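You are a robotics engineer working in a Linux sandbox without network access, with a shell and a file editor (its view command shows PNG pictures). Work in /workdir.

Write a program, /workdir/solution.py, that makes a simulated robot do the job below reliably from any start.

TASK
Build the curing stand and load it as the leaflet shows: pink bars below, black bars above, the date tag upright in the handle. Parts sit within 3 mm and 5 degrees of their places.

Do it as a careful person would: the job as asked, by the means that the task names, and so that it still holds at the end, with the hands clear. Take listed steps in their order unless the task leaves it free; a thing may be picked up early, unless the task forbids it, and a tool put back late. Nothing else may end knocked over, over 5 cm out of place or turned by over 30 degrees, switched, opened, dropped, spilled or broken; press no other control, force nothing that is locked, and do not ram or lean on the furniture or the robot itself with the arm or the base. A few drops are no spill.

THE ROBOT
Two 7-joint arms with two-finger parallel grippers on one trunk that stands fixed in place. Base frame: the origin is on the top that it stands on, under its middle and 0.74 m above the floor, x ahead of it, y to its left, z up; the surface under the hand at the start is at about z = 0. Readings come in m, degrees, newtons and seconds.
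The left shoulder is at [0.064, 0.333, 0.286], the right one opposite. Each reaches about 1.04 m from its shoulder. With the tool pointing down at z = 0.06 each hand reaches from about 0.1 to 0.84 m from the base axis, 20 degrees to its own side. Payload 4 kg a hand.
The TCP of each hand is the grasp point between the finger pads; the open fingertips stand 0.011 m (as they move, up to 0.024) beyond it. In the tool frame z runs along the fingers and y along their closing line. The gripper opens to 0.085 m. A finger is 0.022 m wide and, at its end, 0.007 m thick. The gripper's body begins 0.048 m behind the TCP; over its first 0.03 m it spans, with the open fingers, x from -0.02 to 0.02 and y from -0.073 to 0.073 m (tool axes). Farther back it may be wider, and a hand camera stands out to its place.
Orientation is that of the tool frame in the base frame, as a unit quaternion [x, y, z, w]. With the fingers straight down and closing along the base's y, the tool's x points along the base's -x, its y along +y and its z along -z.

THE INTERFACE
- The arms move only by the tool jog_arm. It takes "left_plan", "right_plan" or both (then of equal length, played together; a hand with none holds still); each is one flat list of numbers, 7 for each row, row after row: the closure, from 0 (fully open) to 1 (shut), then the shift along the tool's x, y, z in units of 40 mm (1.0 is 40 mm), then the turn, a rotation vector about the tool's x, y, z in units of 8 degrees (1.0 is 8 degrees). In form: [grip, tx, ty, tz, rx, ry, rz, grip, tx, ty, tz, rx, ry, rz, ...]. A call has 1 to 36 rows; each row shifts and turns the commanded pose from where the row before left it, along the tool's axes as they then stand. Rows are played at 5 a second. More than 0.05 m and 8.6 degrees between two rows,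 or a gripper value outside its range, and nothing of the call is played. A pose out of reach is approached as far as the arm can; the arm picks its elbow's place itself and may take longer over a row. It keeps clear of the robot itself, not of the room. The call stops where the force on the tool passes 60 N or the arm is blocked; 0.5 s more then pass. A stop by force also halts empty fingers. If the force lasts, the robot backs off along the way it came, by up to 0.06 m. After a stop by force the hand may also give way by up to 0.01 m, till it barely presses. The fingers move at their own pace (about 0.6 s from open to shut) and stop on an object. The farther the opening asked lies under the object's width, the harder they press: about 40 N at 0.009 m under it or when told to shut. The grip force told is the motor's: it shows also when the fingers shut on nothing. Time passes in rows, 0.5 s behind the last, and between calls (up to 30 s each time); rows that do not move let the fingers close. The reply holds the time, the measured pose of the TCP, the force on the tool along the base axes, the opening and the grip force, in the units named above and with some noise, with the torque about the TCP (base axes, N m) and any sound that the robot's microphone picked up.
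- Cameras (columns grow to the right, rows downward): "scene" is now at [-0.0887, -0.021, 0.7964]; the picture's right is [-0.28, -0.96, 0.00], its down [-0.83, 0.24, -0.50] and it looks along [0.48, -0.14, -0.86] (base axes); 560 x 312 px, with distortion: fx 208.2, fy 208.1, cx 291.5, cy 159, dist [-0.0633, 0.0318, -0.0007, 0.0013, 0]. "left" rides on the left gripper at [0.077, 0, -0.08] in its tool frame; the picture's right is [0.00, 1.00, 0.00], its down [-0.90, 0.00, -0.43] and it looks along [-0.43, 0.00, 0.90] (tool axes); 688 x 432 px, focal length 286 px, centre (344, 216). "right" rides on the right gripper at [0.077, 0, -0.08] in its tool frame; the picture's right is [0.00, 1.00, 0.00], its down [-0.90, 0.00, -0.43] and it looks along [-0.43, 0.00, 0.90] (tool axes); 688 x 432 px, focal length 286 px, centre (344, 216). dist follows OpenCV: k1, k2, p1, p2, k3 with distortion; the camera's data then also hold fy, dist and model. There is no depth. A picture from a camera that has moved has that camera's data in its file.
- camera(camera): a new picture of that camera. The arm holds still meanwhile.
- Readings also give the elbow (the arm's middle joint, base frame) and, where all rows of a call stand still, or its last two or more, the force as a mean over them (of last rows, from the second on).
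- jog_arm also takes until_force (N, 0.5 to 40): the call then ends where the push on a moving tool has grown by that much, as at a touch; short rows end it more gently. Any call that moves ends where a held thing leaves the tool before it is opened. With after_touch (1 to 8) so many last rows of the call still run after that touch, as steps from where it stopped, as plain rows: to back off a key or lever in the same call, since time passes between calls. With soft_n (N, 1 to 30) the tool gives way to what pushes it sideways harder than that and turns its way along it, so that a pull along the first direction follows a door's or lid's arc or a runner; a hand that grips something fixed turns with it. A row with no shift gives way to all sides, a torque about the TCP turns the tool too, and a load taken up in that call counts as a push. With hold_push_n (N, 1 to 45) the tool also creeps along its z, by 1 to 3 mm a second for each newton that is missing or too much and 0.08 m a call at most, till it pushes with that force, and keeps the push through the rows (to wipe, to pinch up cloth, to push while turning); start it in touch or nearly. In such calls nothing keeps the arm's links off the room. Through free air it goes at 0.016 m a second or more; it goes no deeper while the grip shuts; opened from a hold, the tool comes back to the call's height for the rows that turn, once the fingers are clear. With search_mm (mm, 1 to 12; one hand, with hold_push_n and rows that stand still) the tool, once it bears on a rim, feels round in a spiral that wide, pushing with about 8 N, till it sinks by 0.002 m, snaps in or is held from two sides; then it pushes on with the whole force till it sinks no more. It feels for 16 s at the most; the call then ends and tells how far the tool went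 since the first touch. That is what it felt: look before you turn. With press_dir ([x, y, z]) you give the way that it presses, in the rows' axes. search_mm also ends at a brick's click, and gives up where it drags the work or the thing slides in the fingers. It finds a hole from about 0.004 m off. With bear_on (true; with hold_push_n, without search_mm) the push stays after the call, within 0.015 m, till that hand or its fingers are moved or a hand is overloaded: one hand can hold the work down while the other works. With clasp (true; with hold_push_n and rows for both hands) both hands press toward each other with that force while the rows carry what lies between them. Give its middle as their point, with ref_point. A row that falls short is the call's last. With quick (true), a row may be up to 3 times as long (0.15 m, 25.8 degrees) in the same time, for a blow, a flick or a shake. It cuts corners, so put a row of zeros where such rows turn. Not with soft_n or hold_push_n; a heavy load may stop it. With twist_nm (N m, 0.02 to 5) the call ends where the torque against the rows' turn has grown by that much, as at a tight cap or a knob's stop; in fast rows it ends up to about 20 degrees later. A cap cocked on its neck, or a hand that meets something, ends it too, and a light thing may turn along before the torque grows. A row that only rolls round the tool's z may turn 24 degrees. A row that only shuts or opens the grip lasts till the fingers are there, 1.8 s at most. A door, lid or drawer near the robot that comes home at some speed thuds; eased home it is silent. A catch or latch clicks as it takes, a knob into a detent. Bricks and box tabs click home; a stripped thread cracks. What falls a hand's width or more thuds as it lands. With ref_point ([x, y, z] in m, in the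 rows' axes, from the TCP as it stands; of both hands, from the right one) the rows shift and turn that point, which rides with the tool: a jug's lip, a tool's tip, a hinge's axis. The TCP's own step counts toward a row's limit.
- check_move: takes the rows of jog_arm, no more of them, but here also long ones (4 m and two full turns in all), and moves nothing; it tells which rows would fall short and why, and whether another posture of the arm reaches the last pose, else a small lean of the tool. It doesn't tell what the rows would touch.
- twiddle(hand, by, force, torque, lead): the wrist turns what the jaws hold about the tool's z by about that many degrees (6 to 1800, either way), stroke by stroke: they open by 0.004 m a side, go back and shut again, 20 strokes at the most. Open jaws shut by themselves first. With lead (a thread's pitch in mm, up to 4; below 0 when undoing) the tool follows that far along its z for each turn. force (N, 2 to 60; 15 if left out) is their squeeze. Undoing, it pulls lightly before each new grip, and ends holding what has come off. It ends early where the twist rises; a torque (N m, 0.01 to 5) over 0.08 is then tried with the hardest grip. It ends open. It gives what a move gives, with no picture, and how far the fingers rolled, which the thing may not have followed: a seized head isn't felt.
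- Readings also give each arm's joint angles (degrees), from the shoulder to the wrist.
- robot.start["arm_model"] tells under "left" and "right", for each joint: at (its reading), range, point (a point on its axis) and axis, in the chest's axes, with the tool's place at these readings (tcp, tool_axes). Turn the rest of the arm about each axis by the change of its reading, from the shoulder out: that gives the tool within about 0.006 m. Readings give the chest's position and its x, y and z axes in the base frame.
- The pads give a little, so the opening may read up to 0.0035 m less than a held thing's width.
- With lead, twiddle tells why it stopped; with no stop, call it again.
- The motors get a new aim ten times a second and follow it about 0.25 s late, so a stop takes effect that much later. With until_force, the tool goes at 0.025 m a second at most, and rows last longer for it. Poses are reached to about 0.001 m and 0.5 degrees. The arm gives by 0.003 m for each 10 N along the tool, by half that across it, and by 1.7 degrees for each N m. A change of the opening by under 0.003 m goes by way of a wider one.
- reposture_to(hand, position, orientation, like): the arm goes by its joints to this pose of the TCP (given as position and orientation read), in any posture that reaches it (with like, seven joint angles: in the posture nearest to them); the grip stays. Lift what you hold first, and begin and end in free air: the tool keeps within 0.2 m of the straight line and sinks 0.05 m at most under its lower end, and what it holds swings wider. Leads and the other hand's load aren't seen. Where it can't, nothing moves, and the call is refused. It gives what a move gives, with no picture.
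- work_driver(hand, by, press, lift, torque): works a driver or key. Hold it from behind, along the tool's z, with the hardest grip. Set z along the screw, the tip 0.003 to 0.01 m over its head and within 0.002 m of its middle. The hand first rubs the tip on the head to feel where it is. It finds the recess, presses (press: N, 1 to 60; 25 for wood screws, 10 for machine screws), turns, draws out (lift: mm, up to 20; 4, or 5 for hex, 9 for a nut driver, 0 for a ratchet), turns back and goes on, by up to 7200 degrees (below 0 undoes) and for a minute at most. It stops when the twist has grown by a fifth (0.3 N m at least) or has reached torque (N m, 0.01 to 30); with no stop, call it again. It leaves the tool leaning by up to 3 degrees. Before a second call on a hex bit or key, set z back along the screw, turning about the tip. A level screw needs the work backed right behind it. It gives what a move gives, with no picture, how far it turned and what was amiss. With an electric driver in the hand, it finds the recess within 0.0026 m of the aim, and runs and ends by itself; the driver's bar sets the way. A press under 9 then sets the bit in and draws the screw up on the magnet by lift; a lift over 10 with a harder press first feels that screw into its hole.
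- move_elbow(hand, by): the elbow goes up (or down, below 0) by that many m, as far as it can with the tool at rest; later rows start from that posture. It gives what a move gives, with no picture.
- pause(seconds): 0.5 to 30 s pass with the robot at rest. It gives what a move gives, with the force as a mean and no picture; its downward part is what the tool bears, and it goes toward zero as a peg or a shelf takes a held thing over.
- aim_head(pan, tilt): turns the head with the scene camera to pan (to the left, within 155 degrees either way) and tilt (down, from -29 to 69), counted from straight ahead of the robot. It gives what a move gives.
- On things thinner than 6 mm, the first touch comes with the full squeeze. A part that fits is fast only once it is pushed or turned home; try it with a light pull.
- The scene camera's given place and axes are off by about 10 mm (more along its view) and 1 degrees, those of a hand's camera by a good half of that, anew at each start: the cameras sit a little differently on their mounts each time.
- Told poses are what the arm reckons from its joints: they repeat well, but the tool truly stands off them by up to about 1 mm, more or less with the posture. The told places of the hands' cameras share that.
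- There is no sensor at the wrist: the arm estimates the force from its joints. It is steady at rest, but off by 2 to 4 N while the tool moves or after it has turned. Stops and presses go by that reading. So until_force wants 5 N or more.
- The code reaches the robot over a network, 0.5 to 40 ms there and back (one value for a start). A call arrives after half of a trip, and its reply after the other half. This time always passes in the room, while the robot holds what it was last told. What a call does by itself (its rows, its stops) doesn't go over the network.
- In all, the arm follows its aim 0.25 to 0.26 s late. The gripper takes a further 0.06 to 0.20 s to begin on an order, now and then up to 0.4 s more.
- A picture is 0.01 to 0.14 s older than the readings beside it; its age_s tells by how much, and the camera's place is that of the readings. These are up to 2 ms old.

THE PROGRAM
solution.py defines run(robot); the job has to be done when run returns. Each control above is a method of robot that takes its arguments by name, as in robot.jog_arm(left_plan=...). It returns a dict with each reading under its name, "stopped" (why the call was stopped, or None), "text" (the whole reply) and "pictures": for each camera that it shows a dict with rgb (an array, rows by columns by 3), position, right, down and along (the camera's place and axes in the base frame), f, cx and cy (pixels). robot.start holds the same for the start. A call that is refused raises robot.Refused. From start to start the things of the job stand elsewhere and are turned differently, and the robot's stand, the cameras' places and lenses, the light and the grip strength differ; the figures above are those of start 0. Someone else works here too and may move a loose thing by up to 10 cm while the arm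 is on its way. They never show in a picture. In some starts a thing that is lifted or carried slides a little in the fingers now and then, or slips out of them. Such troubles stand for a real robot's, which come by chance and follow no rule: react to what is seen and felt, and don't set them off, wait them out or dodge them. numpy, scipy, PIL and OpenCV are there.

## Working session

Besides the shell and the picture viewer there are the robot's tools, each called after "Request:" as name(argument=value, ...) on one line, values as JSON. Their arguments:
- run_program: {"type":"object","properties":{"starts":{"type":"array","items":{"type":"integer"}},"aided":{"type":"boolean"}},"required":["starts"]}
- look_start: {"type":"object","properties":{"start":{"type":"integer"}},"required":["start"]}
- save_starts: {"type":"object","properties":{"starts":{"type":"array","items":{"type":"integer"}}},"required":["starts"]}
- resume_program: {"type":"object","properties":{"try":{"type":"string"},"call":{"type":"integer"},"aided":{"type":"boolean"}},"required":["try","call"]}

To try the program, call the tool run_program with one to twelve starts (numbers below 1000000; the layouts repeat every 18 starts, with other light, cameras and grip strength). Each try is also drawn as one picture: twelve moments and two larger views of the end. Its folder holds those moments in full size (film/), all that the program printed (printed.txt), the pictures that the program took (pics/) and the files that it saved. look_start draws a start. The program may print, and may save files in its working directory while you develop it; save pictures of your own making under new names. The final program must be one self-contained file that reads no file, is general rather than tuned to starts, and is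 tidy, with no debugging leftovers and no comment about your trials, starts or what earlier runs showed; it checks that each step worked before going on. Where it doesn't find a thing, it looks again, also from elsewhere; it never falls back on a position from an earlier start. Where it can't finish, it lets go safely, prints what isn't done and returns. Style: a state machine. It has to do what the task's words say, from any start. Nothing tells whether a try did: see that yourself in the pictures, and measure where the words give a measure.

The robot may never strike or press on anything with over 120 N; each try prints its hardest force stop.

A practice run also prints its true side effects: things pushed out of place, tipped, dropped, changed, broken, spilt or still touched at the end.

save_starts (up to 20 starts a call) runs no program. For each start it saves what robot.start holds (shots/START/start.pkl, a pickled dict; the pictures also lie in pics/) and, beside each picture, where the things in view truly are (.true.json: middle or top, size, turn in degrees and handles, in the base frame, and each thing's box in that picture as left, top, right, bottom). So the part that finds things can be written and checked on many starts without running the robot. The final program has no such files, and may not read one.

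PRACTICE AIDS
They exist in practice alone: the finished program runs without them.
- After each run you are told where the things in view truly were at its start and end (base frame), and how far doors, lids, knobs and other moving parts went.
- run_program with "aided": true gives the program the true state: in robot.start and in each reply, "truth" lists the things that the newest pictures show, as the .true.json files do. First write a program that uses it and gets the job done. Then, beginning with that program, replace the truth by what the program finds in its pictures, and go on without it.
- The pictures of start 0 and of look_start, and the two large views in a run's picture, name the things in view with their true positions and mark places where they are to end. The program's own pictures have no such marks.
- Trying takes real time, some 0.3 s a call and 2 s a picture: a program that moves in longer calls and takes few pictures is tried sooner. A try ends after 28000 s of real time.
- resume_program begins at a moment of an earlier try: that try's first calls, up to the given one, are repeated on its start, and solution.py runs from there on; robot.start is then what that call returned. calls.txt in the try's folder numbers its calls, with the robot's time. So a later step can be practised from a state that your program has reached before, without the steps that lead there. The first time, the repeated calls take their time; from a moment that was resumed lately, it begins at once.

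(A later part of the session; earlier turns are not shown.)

```bash
cd /workdir && cat src/03_view.py src/06_arm.py dev/e4.py dev/build.sh dev/t_site.py
```

```text
# ------------------------------------------------------------------------------- pictures

def camera_pose(picture):
    axes = np.c_[picture["right"], picture["down"], picture["along"]]
    return make_pose(Rotation.from_matrix(axes).as_matrix(), picture["position"])


class View:
    """One picture, the pose of its camera and the pixels that the fingers leave free."""

    def __init__(self, picture, pose, tool=None, opening=FULL_OPENING):
        self.pose, self.tool = pose, tool
        self.focal = np.array([picture["f"], picture.get("fy", picture["f"])])
        self.centre = np.array([picture["cx"], picture["cy"]])
        self.distortion = picture.get("dist")
        self.image = cv2.GaussianBlur(np.asarray(picture["rgb"], np.float32), (0, 0), 0.7)
        self.free = np.zeros(self.image.shape[:2], np.uint8)
        self.free[3:-3, 3:-3] = 1
        if tool is not None:
            for solid in finger_solids(opening):
                self.paint(self.free, place(tool, solid), 0, grow=9)
        self.maps = {}

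    def project(self, points):
        """Pixels of points in the base frame; those not in front fall outside the picture."""
        local = (points - self.pose[:3, 3]) @ self.pose[:3, :3]
        flat = np.clip(local[..., :2] / np.maximum(local[..., 2:], 1e-4), -4, 4)
        if self.distortion is not None:
            k1, k2, p1, p2, k3 = self.distortion
            x, y = flat[..., 0], flat[..., 1]
            r2 = x * x + y * y
            radial = 1 + r2 * (k1 + r2 * (k2 + r2 * k3))
            flat = np.stack([x * radial + 2 * p1 * x * y + p2 * (r2 + 2 * x * x),
                             y * radial + 2 * p2 * x * y + p1 * (r2 + 2 * y * y)], -1)
        return flat * self.focal + self.centre

    def paint(self, canvas, corners, value, grow=0):
        """Fill the outline of a convex solid, grown by some pixels."""
        hull = cv2.convexHull(np.round(self.project(corners)).astype(np.int32))
        cv2.fillConvexPoly(canvas, hull, value)
        if grow:
            cv2.polylines(canvas, [hull], True, value, 2 * grow)

    @staticmethod
    def read(canvas, pixels):
        """Values at the nearest pixels; beyond the picture, those of its rim."""
        columns = np.clip(pixels[..., 0] + 0.5, 0, canvas.shape[1] - 1).astype(np.intp)
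        rows = np.clip(pixels[..., 1] + 0.5, 0, canvas.shape[0] - 1).astype(np.intp)
        return canvas[rows, columns]

    def colours(self):
        """Log red/green, log green/blue and log brightness, with the colour cast taken out."""
        if "colours" not in self.maps:
            logs = np.log(cv2.GaussianBlur(self.image, (0, 0), 0.8) + 6)
            chroma = logs[..., :2] - logs[..., 1:]
            lit = (logs[..., 1] > 3.8) & (logs.max(-1) < 5.5)
            samples = chroma[lit & (self.free > 0)][::7]
            grey = np.zeros(2)
            for width in (0.3, 0.15, 0.08):
                weights = np.exp(-0.5 * ((samples - grey) ** 2).sum(1) / width ** 2) + 1e-9
                weights *= 1 + 3 * (samples[:, 0] > 0.3 * samples[:, 1] - 0.04)
                grey = weights @ samples / weights.sum()
            self.maps["colours"] = np.dstack([chroma - grey, logs.mean(-1)]).astype(np.float32)
        return self.maps["colours"]

    def likeness(self, colour):
        """From 0 to 1, how well each pixel shows a colour."""
        if colour not in self.maps:
            red, yellow, light = np.moveaxis(self.colours(), -1, 0)
            if colour == "pink":
                level = np.minimum((red - 0.08) / 0.1, (0.55 * red - yellow) / 0.08)
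            elif colour == "wood":
                level = np.minimum((yellow - 0.12) / 0.12, (yellow - 0.55 * red) / 0.08)
            elif colour == "green":
                level = (-red - 0.04) / 0.08
            elif colour == "white":
                level = np.minimum((light - self.backdrop() - 0.1) / 0.3, (0.25 - np.hypot(red, yellow)) / 0.1)
            else:
                level = np.minimum((self.backdrop() - light - 0.15) / 0.35, (0.25 - red) / 0.1)
            self.maps[colour] = np.clip(level, 0, 1).astype(np.float32)
        return self.maps[colour]

    def backdrop(self):
        """The log brightness of the table and board around each pixel."""
        red, yellow, light = np.moveaxis(self.colours()[::4, ::4], -1, 0)
        plain = (self.free[::4, ::4] > 0) & (red < 0.12) & (yellow < 0.25)
        level = np.full(light.shape, np.median(light[plain]) if plain.any() else light.mean(), np.float32)
        for width in (30, 14):
            weights = (plain * np.exp(-0.5 * ((light - level) / 0.35) ** 2) + 1e-6).astype(np.float32)
            level = cv2.GaussianBlur(weights * light, (0, 0), width) / cv2.GaussianBlur(weights, (0, 0), width)
        return cv2.resize(level, self.image.shape[1::-1])


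def find_site(view):
    """The rough site frame from an overview: wooden deck and racks on the green board."""
    cell = 0.005
    xs, ys = span(-0.2, 1.0, cell), span(-0.9, 0.9, cell)
    pixels = view.project(np.c_[grid(xs, ys), np.full(len(xs) * len(ys), 0.02)])
    wood, green = ((view.read(view.likeness(colour), pixels) * view.read(view.free, pixels)).reshape(len(xs), -1)
                   for colour in ("wood", "green"))
    offsets = span(-0.5, 0.5, cell)
    best = (-np.inf, None)
    for yaw in span(-60 * DEG, 60 * DEG, 2 * DEG):
        local = grid(offsets, offsets) @ turn(z=yaw)[:2, :2]

        def patch(middle, half, grow=0.0):
            inside = (np.abs(local - middle) <= np.add(half, grow)).all(1)
            return inside.reshape(len(offsets), -1).astype(np.float32)

        def contrast(middle, half, rim):
            inside, around = patch(middle, half), patch(middle, half, rim) - patch(middle, half)
            return inside / inside.sum() - around / around.sum()

        wooden = contrast((0, 0), DECK_HALF, 0.02) + sum(0.3 * contrast(rack, POST_RACK_HALF, 0.015)
                                                         for rack in POST_RACKS)
        score = (cv2.filter2D(wood, -1, wooden, borderType=cv2.BORDER_CONSTANT)
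                 + cv2.filter2D(green, -1, contrast(BOARD_MIDDLE, BOARD_HALF, 0.04), borderType=cv2.BORDER_CONSTANT))
        row, column = np.unravel_index(score.argmax(), score.shape)
        if score[row, column] > best[0]:
            best = (score[row, column], shift(xs[row], ys[column]) @ turn(z=yaw))
    return best


# ------------------------------------------------------------------------------- the arms

class Relief:
    """A height map of everything that a hand has to stay out of."""

    CELL, LOW, SHAPE = 0.002, np.array([-0.3, -1.0]), (650, 1000)
    MARGINS = (0.002, 0.004, 0.006, 0.010, 0.016)

    def __init__(self, solids):
        self.grown = {0: np.zeros(self.SHAPE, np.float32)}
        for corners in sorted(solids, key=lambda corners: corners[:, 2].max()):
            cells = np.round((corners[:, :2] - self.LOW) / self.CELL)[:, ::-1].astype(np.int32)
            cv2.fillConvexPoly(self.grown[0], cv2.convexHull(cells), float(corners[:, 2].max()))

    def height(self, points, margin=0.0):
        """The greatest height within `margin` of each point."""
        cells = round(margin / self.CELL)
        if cells not in self.grown:
            disc = cv2.getStructuringElement(cv2.MORPH_ELLIPSE, (2 * cells + 1,) * 2)
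            self.grown[cells] = cv2.dilate(self.grown[0], disc)
        return View.read(self.grown[cells], ((points[..., :2] - self.LOW) / self.CELL)[..., ::-1])

    def clear(self, points, margin, above=0.001):
        return (points[..., 2] - self.height(points, margin)).min(-1) >= above

    def room(self, points):
        """The widest of the margins that each set of points keeps."""
        return np.max([margin * self.clear(points, margin) for margin in self.MARGINS], 0)


class Arm:
    """One arm with its gripper and camera."""

    def __init__(self, robot, side, readings):
        self.robot, self.side, self.readings = robot, side, readings
        self.outward = 1 if side == "left" else -1
        model = robot.start["arm_model"][side]
        base, shoulder, _, elbow, _, wrist, _ = np.array(model["point"]) + readings["chest position"]
        self.shoulder = np.r_[base[:2], shoulder[2]]
        tcp = np.add(model["tcp"], readings["chest position"])
        self.links = norm(elbow - shoulder), norm(wrist - elbow), norm(tcp - wrist)
        self.aim = self.tool()
        self.closure = 0.0
        self.mount = CAMERA_MOUNT

    def sense(self, name):
        return np.array(self.readings[f"{self.side}_{name}"], float)

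    def tool(self):
        return make_pose(Rotation.from_quat(self.sense("orientation")).as_matrix(), self.sense("position"))

    def width(self):
        return float(self.sense("grip_width"))

    def look(self):
        picture = self.robot.camera(camera=self.side)["pictures"][self.side]
        tool = make_pose((camera_pose(picture) @ inv(CAMERA_MOUNT))[:3, :3], self.sense("position"))
        return View(picture, tool @ self.mount, tool, self.width())

    # kinematics, with the elbow up

    def posture(self, tools):
        """Joint angles for tool poses, each counted about its link's forward axis."""
        upper, fore, hand = self.links
        wrist = tools[..., :3, 3] - hand * tools[..., :3, 2] - self.shoulder
        azimuth = np.arctan2(wrist[..., 1], wrist[..., 0])
        bend = np.arccos(np.clip(((wrist ** 2).sum(-1) - upper ** 2 - fore ** 2) / (2 * upper * fore), -1, 1))
        lean = (np.arctan2(norm(wrist[..., :2], axis=-1), wrist[..., 2])
                - np.arctan2(fore * np.sin(bend), upper + fore * np.cos(bend)))
        forearm = Rotation.from_euler("ZY", np.stack([azimuth, lean + bend], -1)).as_matrix()
        rest = np.swapaxes(forearm, -1, -2) @ tools[..., :3, :3] @ np.diag([-1.0, -1.0, 1.0])
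        return np.stack([azimuth, lean, 0 * lean, bend, np.arctan2(rest[..., 1, 2], rest[..., 0, 2]),
                         np.arccos(np.clip(rest[..., 2, 2], -1, 1)),
                         np.arctan2(rest[..., 2, 1], -rest[..., 2, 0])], -1)

    def slack(self, tools):
        """How far the joints stay from where they get into trouble; below 0 is out of reach."""
        azimuth, lean, _, bend, swing, pitch, roll = np.moveaxis(self.posture(tools), -1, 0) / DEG
        return DEG * np.min([125 - np.abs(azimuth), 95 - lean, bend - 18, 141 - bend, 125 - np.abs(swing),
                             pitch - 14, 112 - pitch, 160 - np.abs(roll)], 0)

    def forearm_points(self, tools):
        """Points along the underside of the forearm."""
        azimuth, lean = np.moveaxis(self.posture(tools)[..., :2], -1, 0)
        elbow = self.shoulder + self.links[0] * np.stack(
            [np.sin(lean) * np.cos(azimuth), np.sin(lean) * np.sin(azimuth), np.cos(lean)], -1)
        wrist = tools[..., :3, 3] - self.links[2] * tools[..., :3, 2]
        return wrist[..., None, :] + np.linspace(0, 1, 12)[:, None] * (elbow - wrist)[..., None, :] - 0.06 * UP

    def polar(self, tool):
        """A tool pose as azimuth, radius and height about the shoulder, tilt and roll."""
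        x, y = tool[:2, 3] - self.shoulder[:2]
        azimuth = np.arctan2(y, x)
        local = turn(z=-azimuth) @ tool
        axis = np.cross(-UP, local[:3, 2])
        tilt = unit(axis) * np.arctan2(norm(axis), -local[2, 2])
        return np.array([azimuth, np.hypot(x, y), tool[2, 3], *tilt[:2], heading(turn(*-tilt) @ local)])

    def from_polar(self, azimuth, radius, height, tilt_x, tilt_y, roll):
        return (shift(*self.shoulder[:2]) @ turn(z=azimuth) @ shift(radius, 0, height)
                @ turn(tilt_x, tilt_y) @ turn(z=roll) @ TOOL_DOWN)

    def route(self, start, goal, relief, points):
        """Tool poses that go up, across above the relief and down; None if there is no way."""
        first, last = self.polar(start), self.polar(goal)
        change = np.abs(last - first)
        count = int(max(change[0] * max(first[1], last[1]) / 0.02, change[1] / 0.02,
                        (change[0] + norm(change[3:])) / (5 * DEG))) + 2
        shares = np.linspace(0, 1, count)
        for height in (None, *np.arange(min(first[2], last[2]) + 0.01, 0.47, 0.02)):
            for pull in (0.0, 0.08, -0.08, 0.16):
                knots = first + shares[:, None] * (last - first)
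                knots[:, 1] -= pull * np.sin(np.pi * shares) * min(1.0, 2 * change[0])
                knots[:, 2] = np.maximum(knots[:, 2], height or 0.0)
                across = np.array([self.from_polar(*knot) for knot in knots])
                if (self.slack(across).min() > -2 * DEG
                        and relief.clear(place(across, points), 0.016, 0.015).all()
                        and relief.clear(self.forearm_points(across), 0.05).all()):
                    return [start, *across, goal]
        return None

    # motion

    def rows(self, path, stride, swivel):
        """Rows of jog_arm along a path, none longer than `stride` or turning more than `swivel`."""
        knots = [self.aim, *path]
        costs = [max(np.divide(gap(a, b), (stride, swivel))) for a, b in zip(knots, knots[1:])]
        marks = np.r_[0, np.cumsum(costs)]
        rows, previous = [], self.aim
        for mark in np.linspace(0, marks[-1], max(1, int(np.ceil(marks[-1]))) + 1)[1:]:
            k = min(np.searchsorted(marks, mark), len(costs)) - 1 if mark > 0 else 0
            share = (mark - marks[k]) / max(costs[k], 1e-9)
            pose = nudge(knots[k], min(share, 1.0) * step_between(knots[k], knots[k + 1]))
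            step = step_between(np.eye(4), inv(previous) @ pose)
            rows.append([self.closure, *step[:3] / 0.04, *step[3:] / (8 * DEG)])
            previous = pose
        return rows

    def jog(self, rows, **options):
        """Play rows; returns why they were stopped, or None."""
        for first in range(0, len(rows), 36):
            batch = rows[first:first + 36]
            reply = self.robot.jog_arm(**{f"{self.side}_plan": [float(v) for v in np.ravel(batch)]}, **options)
            self.readings.update(reply)
            if reply["stopped"]:
                self.aim = self.tool()
                return reply["stopped"]
            for row in np.array(batch):
                self.aim = self.aim @ shift(*0.04 * row[1:4]) @ turn(*8 * DEG * row[4:])
        return None

    def still(self, count=2):
        return [[self.closure, 0, 0, 0, 0, 0, 0]] * count

    def follow(self, path, stride=0.04):
        """Move along a path through free air and make sure of having arrived."""
        for _ in range(3):
            stopped = self.jog(self.rows(path, stride, 8 * DEG) + self.still())
            if stopped:
                raise Setback(f"the {self.side} arm was stopped: {stopped}")
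            distance, angle = gap(self.tool(), path[-1])
            if distance < 0.003 and angle < 1.2 * DEG:
                return
            self.aim, path = self.tool(), path[-1:]
        raise Setback(f"the {self.side} arm fell short by {1000 * distance:.0f} mm, {angle / DEG:.0f} degrees")

    def set_opening(self, opening):
        self.closure = float(np.clip(1 - opening / FULL_OPENING, 0, 1))
        self.jog(self.still(3))

    def reposture(self, tool):
        """Go to a tool pose by the joints, and end with the elbow up."""
        like = self.posture(tool) / DEG * np.array([-1, 1, 1, 1, 1, 1, 1])
        like[::2] *= self.outward
        self.readings.update(self.robot.reposture_to(
            hand=self.side, position=tool[:3, 3].tolist(),
            orientation=Rotation.from_matrix(tool[:3, :3]).as_quat().tolist(), like=like.tolist()))
        self.aim = self.tool()

    def home(self):
        return self.from_polar(20 * DEG * self.outward, 0.33, 0.36, 0, 0, 0)



import pickle,time
def run(robot):
    rd=dict(robot.start); LOG=[]
    arms=[Arm(robot,s,rd) for s in ('left','right')]
    def snap(a,tag):
        pic=robot.camera(camera=a.side)['pictures'][a.side]
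        LOG.append((a.side,tag,{k:v for k,v in rd.items() if k!='pictures'},pic))
    for a in arms:
        t=a.tool(); up=t.copy(); up[2,3]=max(t[2,3],0.33); up[0,3]=min(t[0,3],0.42)
        g=up.copy(); g[:3,3]=(0.38,a.outward*0.36,0.38)
        a.follow([up,g])
    for a in arms:
        a.reposture(a.home())
    rd.update(robot.aim_head(pan=0,tilt=62))
    p=robot.camera(camera='scene')['pictures']['scene']
    LOG.append(('scene','scene',None,p))
    sc,site=find_site(View(p,camera_pose(p))); print(sc,site[:3,3],heading(site)/DEG)
    rel=Relief([place(site,box((0.09,-0.22,0),(0.3,0.22,0.265))),place(site,box((0.29,-1,0),(0.6,1,1))),place(site,box((-0.4,-0.6,0),(0.1,0.6,0.15)))])
    for a in arms:
        s=a.outward
        def go(x,y,z,yaw,tag):
            g=site@shift(x,y,z)@turn(z=yaw*DEG)@TOOL_DOWN
            r=a.route(a.aim,g,rel,hand_points(FULL_OPENING))
            if r is None: print('no route',tag,a.slack(g)/DEG); return
            a.follow(r); snap(a,tag)
        go(-0.06,s*0.52,0.36,s*45,'sC')
        go(0.07,s*0.38,0.36,0,'sA')
        go(-0.02,s*0.30,0.36,-s*90,'sD')
        go(-0.12,s*0.20,0.36,0,'sB')
        go(-0.01,s*0.0,0.20,0,'c0')
        go(-0.03,s*0.01,0.20,-s*90,'c1')
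        go(-0.03,s*0.04,0.20,s*70,'c2')
        go(0.0,s*0.06,0.30,-s*20,'c3')
        a.follow(a.route(a.aim,a.home(),rel,hand_points(FULL_OPENING)))
    pickle.dump((site,LOG),open('log.pkl','wb'))
#!/bin/bash
cd /workdir
cat src/*.py > solution.py
for f in "$@"; do cat dev/$f.py >> solution.py; done
python3 -m py_compile solution.py
import glob,pickle,json,time
exec(''.join(open(f).read() for f in sorted(glob.glob('src/*.py'))))
ims=[]
for s in range(18):
    st=pickle.load(open(f'shots/{s}/start.pkl','rb'));p=st['pictures']['scene']
    tr=[t for t in json.load(open(f'shots/{s}/pics/000_scene.true.json'))['things'] if t['name']=='lower deck'][0]
    v=View(p,camera_pose(p));t=time.time();sc,T=find_site(v)
    print(s,round(float(sc),2),np.round((T[:2,3]-tr['centre'][:2])*1000),round(heading(T)/DEG),round(time.time()-t,2))
    im=np.dstack([v.likeness('pink')+v.likeness('wood'),v.likeness('green')+v.likeness('wood'),v.likeness('black')])
    ims.append((np.clip(im,0,1)*255).astype('u1'))
cv2.imwrite('pics/m.png',np.vstack([np.hstack(ims[i:i+3]) for i in (0,3,6,15)])[...,::-1])
```

```bash
cd /workdir && cat dev/vis0.py dev/cal0.py dev/rect0.py dev/mont.py; python3 -c "
import json
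print(json.dumps(json.load(open('shots/7/pics/000_scene.true.json')))[:5000])"
```

```text
import numpy as np, cv2, pickle
from scipy.spatial.transform import Rotation as Rot
from scipy.optimize import least_squares
np.set_printoptions(precision=4,suppress=True,linewidth=200)
def T_of(R,p):
    T=np.eye(4);T[:3,:3]=R;T[:3,3]=p;return T
def T6(x): return T_of(Rot.from_rotvec(x[3:6]).as_matrix(),x[:3])
def ap(T,P): return P@T[:3,:3].T+T[:3,3]
inv=np.linalg.inv
def camT(p): return T_of(Rot.from_matrix(np.c_[p['right'],p['down'],p['along']]).as_matrix(),p['position'])
a=np.radians(25.5)
MOUNT=T_of(np.c_[[0,1,0],[-np.cos(a),0,-np.sin(a)],[-np.sin(a),0,np.cos(a)]],[0.077,0,-0.08])
def proj(p,Pc): return Pc[:,:2]/Pc[:,2:]*p['f']+[p['cx'],p['cy']]
def rect(cx,cy,hx,hy,z,step=0.004,margin=0.002):
    """points, outward normals"""
    P=[];N=[]
    for s in (1,-1):
        for y in np.linspace(-hy+margin,hy-margin,max(2,int(2*hy/step))): P.append([cx+s*hx,cy+y,z]);N.append([s,0,0])
        for x in np.linspace(-hx+margin,hx-margin,max(2,int(2*hx/step))): P.append([cx+x,cy+s*hy,z]);N.append([0,s,0])
    return np.array(P),np.array(N,float)
def circ(cx,cy,r,z,n=20):
    t=np.arange(n)*2*np.pi/n;N=np.c_[np.cos(t),np.sin(t),0*t]
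    return N*r+[cx,cy,z],N
def search(img,uv,n,r,pol):
    s=np.arange(-r-1,r+1.01,0.5)
    t=np.c_[-n[:,1],n[:,0]]
    prof=0
    for k in (-1,0,1):
        q=(uv+k*0.7*t)[:,None,:]+s[None,:,None]*n[:,None,:]
        prof=prof+cv2.remap(img,q[...,0].astype('f4'),q[...,1].astype('f4'),cv2.INTER_LINEAR,borderMode=cv2.BORDER_REPLICATE)/3
    g=(prof[:,2:]-prof[:,:-2]); s=s[1:-1]
    g=g*pol[:,None]
    w=g*np.exp(-0.5*(s/(r*1.0))**2)
    pk=np.zeros_like(g,bool);pk[:,1:-1]=(g[:,1:-1]>=g[:,:-2])&(g[:,1:-1]>g[:,2:])
    w=np.where(pk,w,0)
    i=np.clip(w.argmax(1),1,len(s)-2);k=np.arange(len(uv))
    a,b,c=g[k,i-1],g[k,i],g[k,i+1]
    d=s[i]+0.25*(a-c)/np.minimum(a-2*b+c,-1e-6)
    return d,w[k,i]
def deck(d,z=0):
    L,W,hy,hx,hr,p1,p2,pl,pw=d
    P,N,S=[],[],[]
    p,n=rect(0,0,W,L,z);k=~(((abs(p[:,1])<0.105)&(n[:,0]!=0))|((abs(p[:,0])<0.04)&(n[:,1]!=0)));P.append(p[k]);N.append(n[k]);S.append(-np.ones(k.sum()))
    for sx in(1,-1):
        for sy in(1,-1):
            p,n=circ(sx*hx,sy*hy,hr,z);P.append(p);N.append(n);S.append(np.ones(len(p)))
    for y in(-p2,-p1,p1,p2):
        p,n=RECT0;p=p*[pl,pw,0]/[0.0385,0.015,1]+[0,y,z];P.append(p);N.append(n);S.append(np.ones(len(p)))
    return np.vstack(P),np.vstack(N),np.concatenate(S)
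RECT0=rect(0,0,0.0385,0.015,0)
def gray(p): return cv2.GaussianBlur(p['rgb'].astype('f4')[...,0],(0,0),0.7)
def fingers(uv): return (uv[:,1]>262)&(abs(uv[:,0]-344)>95)
def match(p,img,Tco,P,N,S,r):
    Pc=ap(Tco,P);uv=proj(p,Pc);Tn=np.cross([0,0,1],N)
    t=proj(p,ap(Tco,P+1e-4*Tn))-uv;t/=np.linalg.norm(t,axis=1)[:,None];n=np.c_[t[:,1],-t[:,0]]
    n*=np.sign(((proj(p,ap(Tco,P+1e-4*N))-uv)*n).sum(1))[:,None]
    d,w=search(img,uv,n,r,S)
    ok=(uv[:,0]>4)&(uv[:,0]<684)&(uv[:,1]>4)&(uv[:,1]<428)&~fingers(uv)&(w>4)
    return ok,uv+d[:,None]*n,n
import sys; sys.path.insert(0,'dev')
from vis0 import *
L=pickle.load(open('runs/004_start7/log.pkl','rb'))[:7]
D0=np.array([0.15,0.058,0.135,0.043,0.005,0.045,0.095,0.0385,0.015])
Tw=T_of(np.eye(3),[0.442,0.02,0.033])
res=[]
for h,st,p,tr in L:
    img=gray(p);T=inv(camT(p))@Tw;P,N,S=deck(D0)
    for r in (12,8,5,3,2,2):
        ok,q,n=match(p,img,T,P,N,S,r)
        f=lambda x:np.r_[((proj(p,ap(T@T6(x),P))-q)*n).sum(1)[ok],x[:3]*10*r,x[3:]*5*r]
        s=least_squares(f,np.zeros(6),loss='cauchy',f_scale=r/5,x_scale=0.01);T=T@T6(s.x)
    print(ok.sum(),np.median(abs(s.fun)))
    res.append(T)
for it in range(2):
    M=[match(p,gray(p),T,*deck(D0),2) for (h,st,p,tr),T in zip(L,res)]
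    def f(x):
        d=np.r_[0.15,D0[1:]+x[:8]];
        P0,N,S=deck(D0);P=P0.copy()
        # linear parametrisation
        i0=(S<0);P[i0,0]*=d[1]/D0[1]
        k=i0.sum();hc=np.sign(P0[k:k+80,:2]);P[k:k+80,:2]=hc*[d[3],d[2]]+N[k:k+80,:2]*d[4]
        m=len(RECT0[0])
        for j,y in enumerate((-d[6],-d[5],d[5],d[6])): P[k+80+j*m:k+80+(j+1)*m]=RECT0[0]*[d[7],d[8],0]/[0.0385,0.015,1]+[0,y,0]
        return np.concatenate([((proj(L[i][2],ap(res[i]@T6(x[8+6*i:14+6*i]),P))-q)*n).sum(1)[ok] for i,(ok,q,n) in enumerate(M)])
    s=least_squares(f,np.zeros(8+6*len(L)),loss='cauchy',f_scale=0.3,x_scale=0.01)
    print('dims',(D0[1:]+s.x[:8])*1000,np.median(abs(s.fun)))
    res=[res[i]@T6(s.x[8+6*i:14+6*i]) for i in range(len(L))]
P=deck(D0)[0][::7]
for mode in ('cam','tool'):
  for c0 in (0,):
    def base(i):
        h,st,p,tr=L[i]
        if mode=='cam': return camT(p)
        return T_of((camT(p)@inv(MOUNT))[:3,:3],st[h+'_position'])@MOUNT
    def f(x):
        W=Tw@T6(np.r_[x[6:9],0,0,x[9]])
        return np.concatenate([(proj(L[i][2],ap(inv(base(i)@T6(x))@W,P))-proj(L[i][2],ap(res[i],P))).ravel() for i in range(len(L))])
    s=least_squares(f,np.zeros(10),x_scale=0.01)
    print(mode,s.x*1000,np.sqrt(np.mean(s.fun**2)))
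    print(s.fun.reshape(len(L),-1,2).mean(1))
    pickle.dump(s.x,open(f'dev/cal7_{mode}.pkl','wb'))
import sys; sys.path.insert(0,'dev')
from vis0 import *
L=pickle.load(open('runs/004_start7/log.pkl','rb'))
x=pickle.load(open('dev/cal7_tool.pkl','rb'))
def cam(i):
    h,st,p,tr=L[i]
    return T_of((camT(p)@inv(MOUNT))[:3,:3],st[h+'_position'])@MOUNT@T6(x)
def rectify(i,o,u,v,ur,vr,s=5,grid=10):
    p=L[i][2];U,V=np.meshgrid(np.arange(ur[0],ur[1],1/s),np.arange(vr[1],vr[0],-1/s))
    P=np.array(o)+U.reshape(-1,1)*1e-3*np.array(u)+V.reshape(-1,1)*1e-3*np.array(v)
    uv=proj(p,ap(inv(cam(i)),P)).reshape(*U.shape,2).astype('f4')
    im=cv2.remap(p['rgb'],uv[...,0],uv[...,1],cv2.INTER_CUBIC)
    ov=im.copy()
    for a in range(int(np.ceil(ur[0]/grid))*grid,ur[1],grid):
        X=int((a-ur[0])*s);cv2.line(ov,(X,0),(X,im.shape[0]),(0,255,255),1);cv2.putText(im,str(a),(X+1,10),0,0.35,(0,0,255))
    for a in range(int(np.ceil(vr[0]/grid))*grid,vr[1],grid):
        Y=int((vr[1]-a)*s);cv2.line(ov,(0,Y),(im.shape[1],Y),(0,255,255),1);cv2.putText(im,str(a),(1,Y-1),0,0.35,(0,0,255))
    return cv2.addWeighted(im,0.75,ov,0.25,0)
def sheet(ims,fn):
    H=max(i.shape[0] for i in ims)
    cv2.imwrite(fn,np.hstack([np.pad(i,((0,H-i.shape[0]),(0,6),(0,0))) for i in ims])[...,::-1])
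if __name__=='__main__':
    # upper deck pose from its holes in 3 views
    D0=np.array([0.15,0.058,0.135,0.043,0.005,0.045,0.095,0.039,0.0152]);P,N,S=deck(D0)
    W=T_of(np.eye(3),[0.24,0.046,0.024])
    for r in (5,3,2,2):
        M={i:match(L[i][2],gray(L[i][2]),inv(cam(i))@W,P,N,S,r) for i in (3,4,7,8,9)}
        f=lambda y:np.concatenate([((proj(L[i][2],ap(inv(cam(i))@W@T6(y),P))-q)*n).sum(1)[ok] for i,(ok,q,n) in M.items()])
        s=least_squares(f,np.zeros(6),loss='cauchy',f_scale=0.4,x_scale=0.01);W=W@T6(s.x)
    print(W,np.median(abs(s.fun)))
    c=W[:3,3]
    a=rectify(8,[c[0],c[1],0.0615],[0,1,0],[1,0,0],(-15,15),(-40,40),10,5)
    b=rectify(9,[c[0],c[1]-0.007,0],[1,0,0],[0,0,1],(-40,40),(15,70),7,5)
    d=rectify(10,[0.322,-0.195,0],[0,1,0],[0,0,1],(-20,20),(0,155),6,10)
    e=rectify(12,[0.238,0.211,0],[1,0,0],[0,0,1],(-45,45),(0,105),6,10)
    sheet([a,b,d,e],'pics/m.png')
import sys
from PIL import Image, ImageDraw
# usage: mont.py out cols scale rot files...
out,cols,sc,rot=sys.argv[1],int(sys.argv[2]),float(sys.argv[3]),int(sys.argv[4])
fs=sys.argv[5:]
ims=[Image.open(f).convert('RGB').rotate(rot,expand=True) for f in fs]
ims=[i.resize((int(i.width*sc),int(i.height*sc)),Image.LANCZOS) for i in ims]
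w=max(i.width for i in ims);h=max(i.height for i in ims)
M=Image.new('RGB',(w*cols,h*((len(ims)+cols-1)//cols)))
for k,i in enumerate(ims):
    ImageDraw.Draw(i).text((3,3),fs[k].split('/')[-1],fill=(255,255,0))
    M.paste(i,(w*(k%cols),h*(k//cols)))
M.save(out)
{"time_s": 0.0, "things": [{"name": "upper deck", "centre": [0.24, 0.046, 0.035], "size": [0.3, 0.116, 0.052], "yaw": -90.0, "tilt": 0, "foot_top_z": [0.009, 0.062], "box": [258, 158, 335, 195]}, {"name": "post", "centre": [0.322, 0.235, 0.077], "size": [0.018, 0.018, 0.132], "yaw": -90.0, "tilt": 0, "foot_top_z": [0.011, 0.143], "box": [249, 136, 258, 154]}, {"name": "post", "centre": [0.322, 0.3, 0.077], "size": [0.018, 0.018, 0.132], "yaw": -90.0, "tilt": 0, "foot_top_z": [0.011, 0.143], "box": [233, 134, 243, 152]}, {"name": "post", "centre": [0.322, -0.195, 0.077], "size": [0.018, 0.018, 0.132], "yaw": -90.0, "tilt": 0, "foot_top_z": [0.011, 0.143], "box": [356, 148, 367, 166]}, {"name": "post", "centre": [0.322, -0.26, 0.077], "size": [0.018, 0.018, 0.132], "yaw": -90.0, "tilt": 0, "foot_top_z": [0.011, 0.143], "box": [371, 151, 385, 167]}, {"name": "rose soap", "centre": [0.538, 0.523, 0.042], "size": [0.075, 0.028, 0.083], "yaw": 67.0, "tilt": 0, "foot_top_z": [0.0, 0.083], "box": [198, 96, 219, 116]}, {"name": "rose soap", "centre": [0.318, -0.339, 0.051], "size": [0.075, 0.028, 0.083], "yaw": 95.0, "tilt": 0, "foot_top_z": [0.009, 0.092], "box": [382, 158, 410, 174]}, {"name": "rose soap", "centre": [0.238, 0.225, 0.051], "size": [0.075, 0.028, 0.083], "yaw": 179.0, "tilt": 0, "foot_top_z": [0.009, 0.092], "box": [245, 154, 260, 180]}, {"name": "rose soap", "centre": [0.481, -0.266, 0.051], "size": [0.075, 0.028, 0.083], "yaw": 107.0, "tilt": 0, "foot_top_z": [0.009, 0.092], "box": [363, 122, 388, 140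]}, {"name": "charcoal soap", "centre": [0.159, -0.258, 0.014], "size": [0.075, 0.028, 0.083], "yaw": -77.0, "tilt": 90, "foot_top_z": [0.0, 0.028], "box": [360, 193, 387, 218]}, {"name": "charcoal soap", "centre": [0.261, 0.348, 0.051], "size": [0.075, 0.028, 0.083], "yaw": -34.0, "tilt": 0, "foot_top_z": [0.009, 0.092], "box": [213, 147, 237, 171]}, {"name": "charcoal soap", "centre": [0.462, -0.392, 0.051], "size": [0.075, 0.028, 0.083], "yaw": -46.0, "tilt": 0, "foot_top_z": [0.009, 0.092], "box": [392, 127, 417, 149]}, {"name": "charcoal soap", "centre": [0.446, 0.251, 0.051], "size": [0.075, 0.028, 0.083], "yaw": -21.0, "tilt": 0, "foot_top_z": [0.009, 0.092], "box": [249, 113, 266, 137]}, {"name": "date tag", "centre": [0.25, -0.227, 0.036], "size": [0.05, 0.004, 0.045], "yaw": -90.0, "tilt": 0, "foot_top_z": [0.013, 0.058], "box": [359, 176, 374, 182]}, {"name": "lower deck", "centre": [0.442, 0.02, 0.021], "size": [0.3, 0.116, 0.024], "yaw": -90.0, "tilt": 0, "foot_top_z": [0.009, 0.033], "box": [273, 121, 343, 151]}, {"name": "leaflet", "centre": [0.632, 0.02, 0.133], "size": [0.42, 0.193, 0.265], "yaw": -90.0, "tilt": 0, "foot_top_z": [0.0, 0.265], "box": [266, 50, 371, 126]}]}
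```

```bash
cd /workdir && python3 -c "
import pickle,cv2,numpy as np
site,L=pickle.load(open('runs/007_start8/log.pkl','rb'))
ims=[cv2.putText(np.array(p['rgb'])[...,::-1].copy(),s+t,(5,20),0,0.7,(0,255,255),2) for s,t,r,p in L[1:]]
sel=ims[:4]+ims[8:12]
cv2.imwrite('pics/m.png',np.vstack([np.hstack(sel[i:i+2]) for i in range(0,8,2)]))
sel=ims[4:8]+ims[12:16]
cv2.imwrite('pics/m2.png',np.vstack([np.hstack(sel[i:i+2]) for i in range(0,8,2)]))
"
```

```text
(no output)
```

View /workdir/pics/m.png

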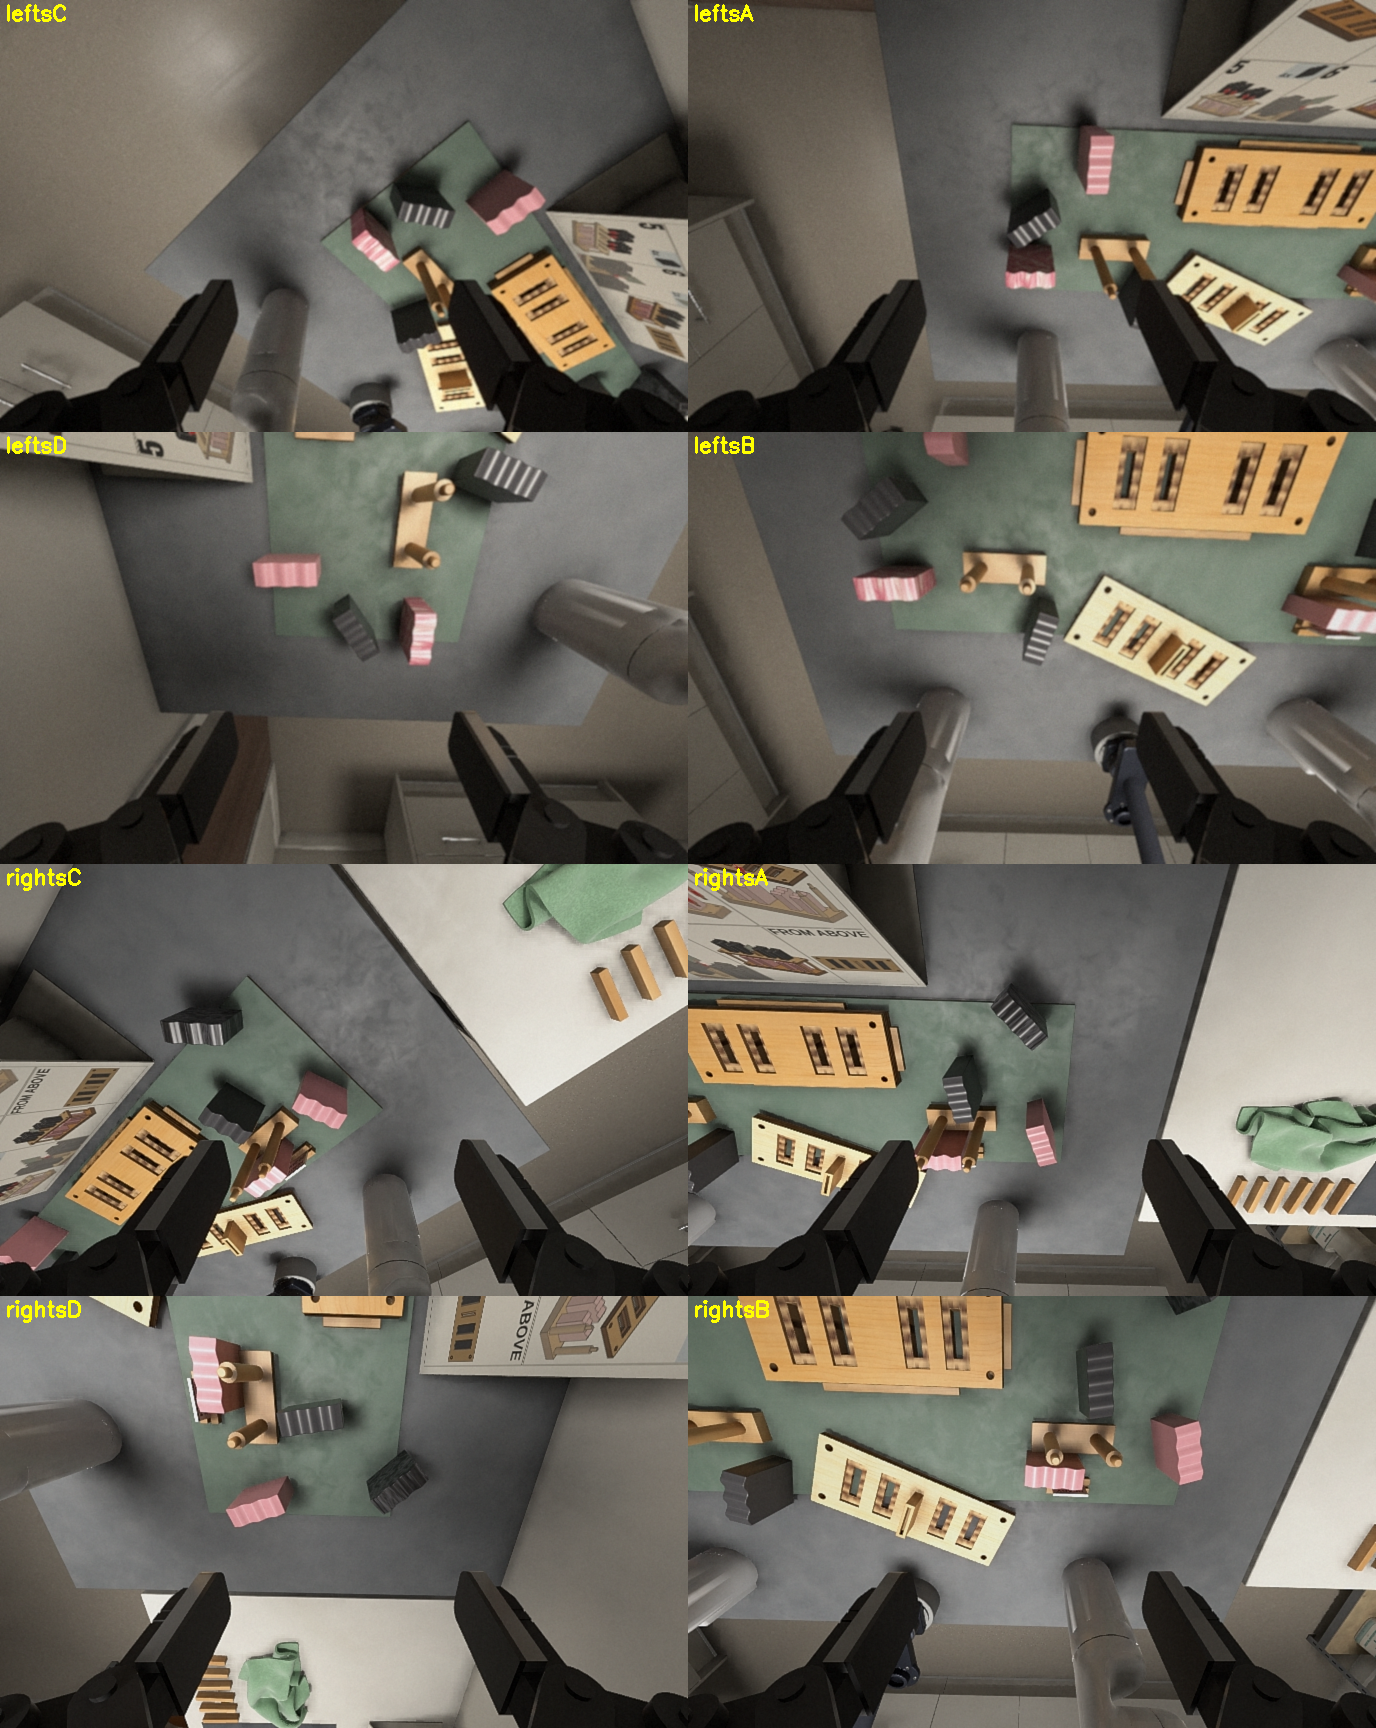

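View /workdir/pics/m2.png

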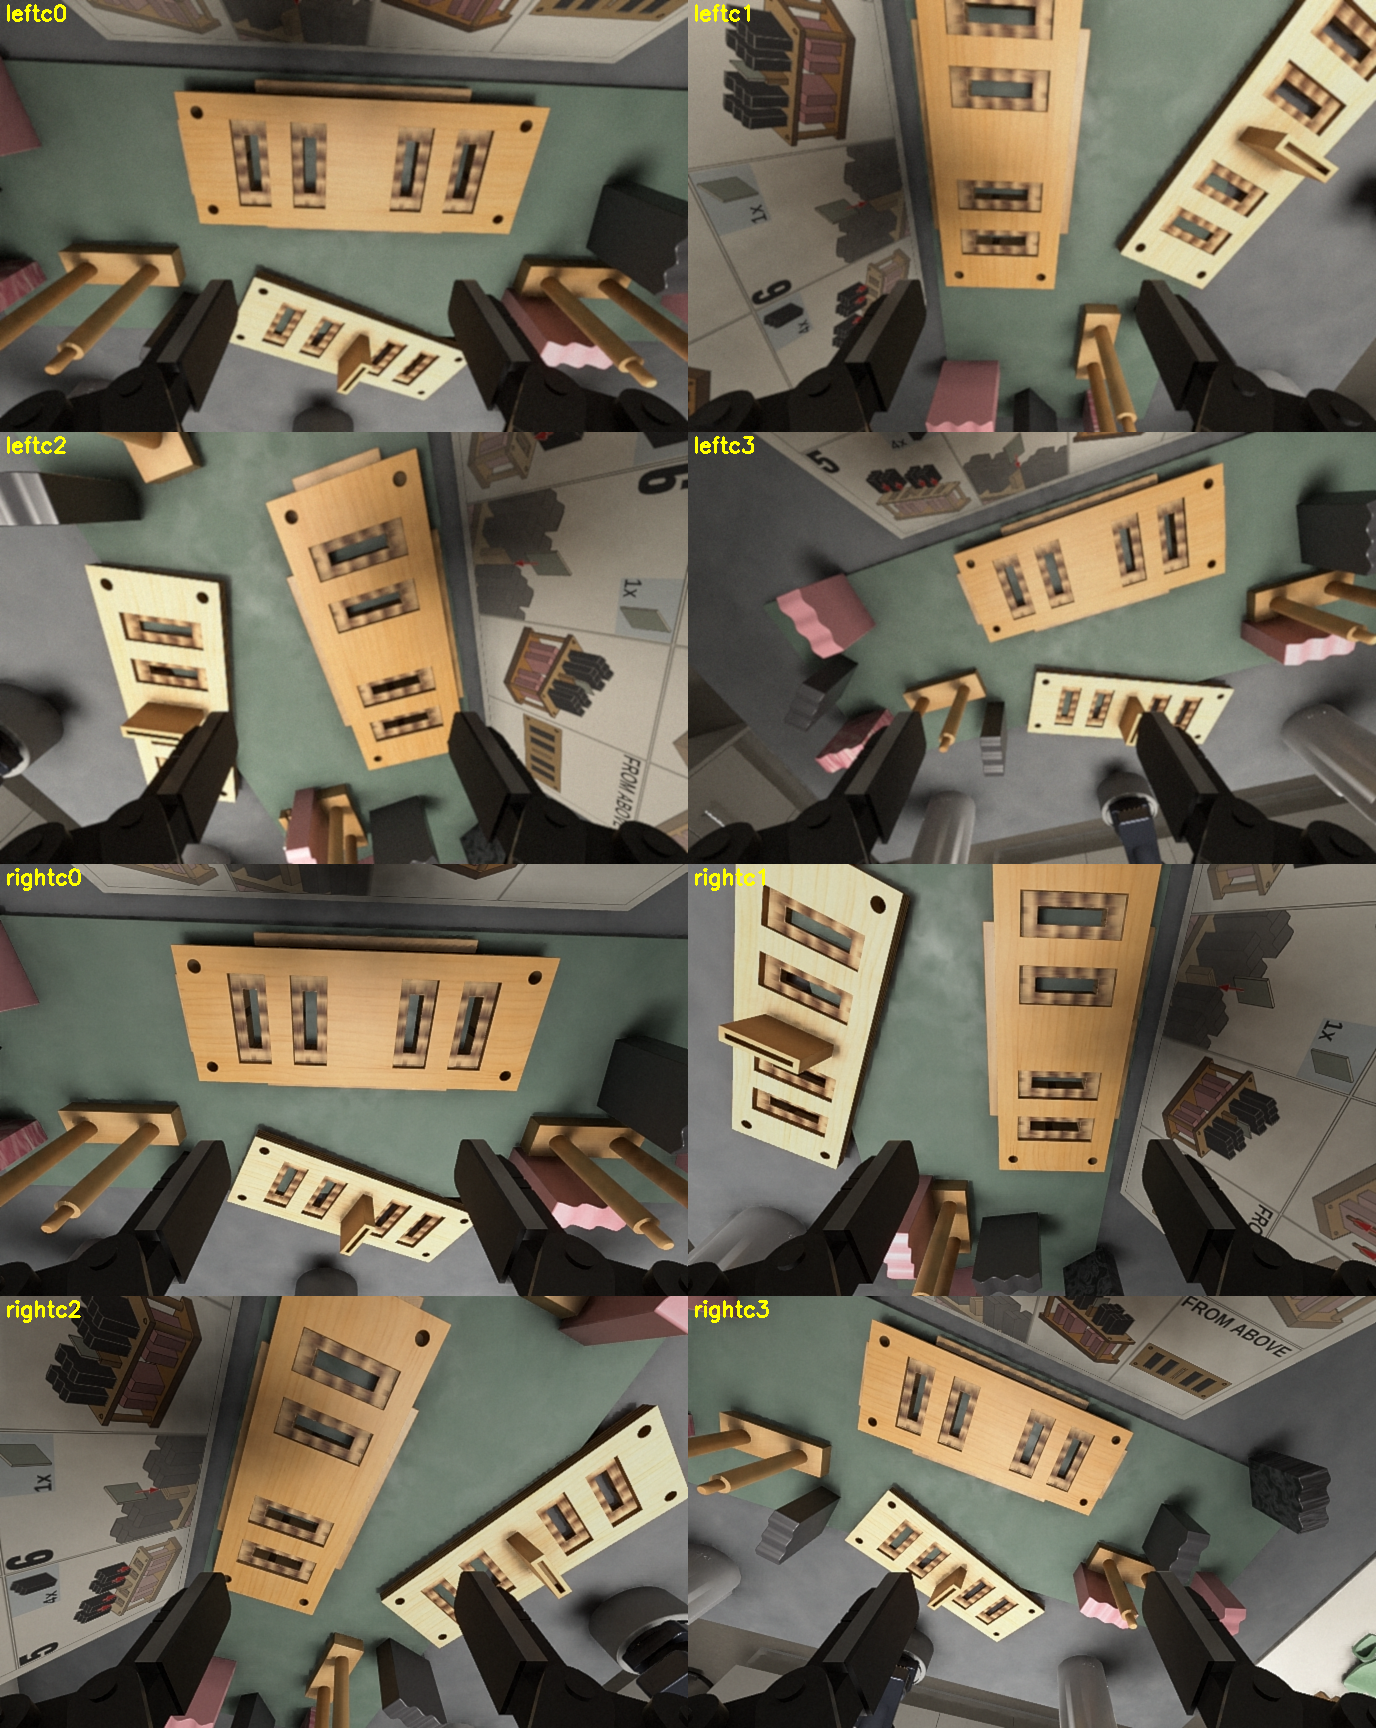

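```bash
cd /workdir && python3 -c "
import json,numpy as np
for s in range(18):
    T=json.load(open(f'shots/{s}/pics/000_scene.true.json'))['things']
    d=[t for t in T if t['name']=='lower deck'][0]['centre']
    print(s,d[:2],end=' ')
    for t in T:
        if 'soap' in t['name'] or t['name']=='upper deck':
            print('%s(%d,%d,%d y%d t%d)'%(t['name'][0].upper(),round(1000*(t['centre'][0]-d[0])),round(1000*(t['centre'][1]-d[1])),1000*t['centre'][2],t['yaw'],t['tilt']),end=' ')
    print()
"
```

```text
0 [0.392, -0.13] U(-160,0,35 y-90 t0) R(-36,507,42 y-85 t0) R(-281,-53,42 y64 t0) R(-58,336,51 y42 t0) R(113,-470,14 y40 t90) C(-199,-374,51 y-36 t0) C(32,349,51 y164 t0) C(-44,-208,51 y-130 t0) C(-166,357,51 y-5 t0) 
1 [0.442, -0.03] U(-221,253,35 y86 t0) R(-5,205,51 y0 t0) R(-272,-42,42 y56 t0) R(-38,464,42 y-151 t0) R(135,-301,14 y71 t90) C(-280,-219,42 y-133 t0) C(136,314,14 y58 t90) C(-143,-369,51 y87 t0) C(-86,334,51 y8 t0) 
2 [0.442, 0.07] U(-205,-11,35 y-79 t0) R(181,368,42 y-142 t0) R(-84,-437,49 y-114 t12) R(-97,481,14 y-171 t90) R(3,-195,51 y29 t0) C(-278,-351,42 y-134 t0) C(27,345,51 y20 t0) C(-67,-501,42 y-180 t0) C(-209,280,51 y14 t0) 
3 [0.442, 0.07] U(-233,9,35 y-138 t3) R(-75,225,51 y-95 t0) R(-211,-339,51 y13 t0) R(-29,362,51 y-42 t0) R(-34,-249,51 y58 t0) C(144,-263,14 y-78 t90) C(-202,310,51 y178 t0) C(-110,-390,51 y1 t0) C(-110,408,51 y101 t0) 
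4 [0.442, 0.07] U(-233,-9,35 y53 t4) R(-183,212,51 y-2 t0) R(-101,-421,51 y92 t0) R(-38,287,51 y20 t0) R(-320,-266,42 y-64 t0) C(-185,-372,51 y107 t0) C(-200,317,51 y-54 t0) C(-42,-367,51 y77 t0) C(-102,362,51 y14 t0) 
5 [0.392, 0.02] U(-164,-15,35 y85 t0) R(-29,370,51 y-108 t0) R(-152,-480,14 y-41 t90) R(-31,225,51 y58 t0) R(-295,-248,42 y149 t0) C(-50,-240,51 y86 t0) C(-139,381,51 y-63 t0) C(42,-390,51 y9 t0) C(38,523,42 y95 t0) 
6 [0.392, -0.08] U(-241,56,34 y-76 t5) R(-50,304,51 y165 t0) R(12,-406,51 y-38 t0) R(-88,401,51 y83 t0) R(-101,-376,51 y-128 t0) C(50,-325,51 y-140 t0) C(128,462,42 y146 t0) C(-178,-330,51 y67 t0) C(137,321,14 y100 t90) 
7 [0.442, 0.02] U(-202,26,35 y-90 t0) R(96,503,42 y67 t0) R(-124,-359,51 y95 t0) R(-204,205,51 y179 t0) R(39,-286,51 y107 t0) C(-283,-278,14 y-77 t90) C(-181,328,51 y-34 t0) C(20,-412,51 y-46 t0) C(4,231,51 y-21 t0) 
8 [0.442, -0.03] U(-240,-7,34 y65 t4) R(-139,389,51 y-88 t0) R(-157,-220,51 y-92 t0) R(41,310,51 y-177 t0) R(-122,-382,51 y-161 t0) C(67,-347,51 y44 t0) C(-201,195,51 y164 t0) C(-46,-263,51 y10 t0) C(-51,388,51 y126 t0) 
9 [0.442, -0.03] U(-160,0,35 y-90 t0) R(-171,329,51 y103 t0) R(131,-429,14 y37 t90) R(-208,229,51 y62 t0) R(-13,-248,51 y-10 t0) C(-295,-275,42 y99 t0) C(16,348,51 y-9 t0) C(0,-494,42 y24 t0) C(-105,361,51 y114 t0) 
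10 [0.392, 0.02] U(-262,39,32 y87 t5) R(137,407,42 y118 t0) R(-137,-110,51 y-34 t0) R(52,284,51 y-115 t0) R(9,-394,51 y117 t0) C(132,-306,14 y-135 t90) C(-111,54,51 y-99 t0) C(-374,-178,42 y25 t0) C(-122,393,51 y-52 t0) 
11 [0.442, 0.07] U(-231,0,35 y68 t5) R(-157,241,51 y90 t0) R(-150,-400,51 y175 t0) R(62,258,51 y87 t0) R(-176,-329,51 y77 t0) C(3,-475,19 y43 t94) C(-151,355,51 y-148 t0) C(139,-322,14 y88 t90) C(-212,270,51 y-79 t0) 
12 [0.442, -0.03] U(-188,27,35 y87 t0) R(-208,269,51 y-37 t0) R(-5,-205,51 y0 t0) R(-23,234,51 y169 t0) R(-135,-362,51 y-151 t0) C(-47,-374,51 y-94 t0) C(-81,320,51 y178 t0) C(168,-363,42 y-91 t0) C(-41,394,51 y79 t0) 
13 [0.392, 0.02] U(-160,0,35 y-90 t0) R(-41,268,51 y-52 t0) R(-271,-51,42 y-38 t0) R(145,393,42 y-167 t0) R(-15,-203,51 y-60 t0) C(153,-426,14 y86 t90) C(-125,363,51 y175 t0) C(-107,-369,51 y-29 t0) C(31,350,51 y179 t0) 
14 [0.442, 0.02] U(-160,0,35 y-90 t0) R(71,247,51 y171 t0) R(46,-467,42 y-88 t0) R(60,496,42 y148 t0) R(-308,-137,42 y48 t0) C(-38,-271,51 y-24 t0) C(-186,350,51 y80 t0) C(52,-320,51 y-90 t0) C(-52,393,51 y-152 t0) 
15 [0.442, 0.07] U(-206,-55,35 y88 t0) R(117,516,42 y104 t0) R(97,-309,42 y86 t0) R(34,198,51 y167 t0) R(-337,-269,42 y131 t0) C(-15,-286,51 y128 t0) C(-215,257,51 y-123 t0) C(-81,-416,51 y115 t0) C(-84,398,51 y-99 t0) 
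16 [0.442, 0.02] U(-136,-17,35 y88 t0) R(-160,350,51 y1 t0) R(-70,-488,42 y-132 t0) R(3,306,51 y-132 t0) R(-138,-342,51 y27 t0) C(28,-310,51 y-155 t0) C(-108,507,42 y113 t0) C(143,-368,14 y-72 t90) C(138,331,14 y80 t90) 
17 [0.442, 0.07] U(-232,12,35 y139 t3) R(-163,377,51 y92 t0) R(-212,-190,51 y-6 t0) R(-62,307,51 y-111 t0) R(-100,-355,51 y-166 t0) C(11,-391,51 y-150 t0) C(130,319,14 y55 t90) C(-352,-219,42 y101 t0) C(-17,420,51 y102 t0) 
```

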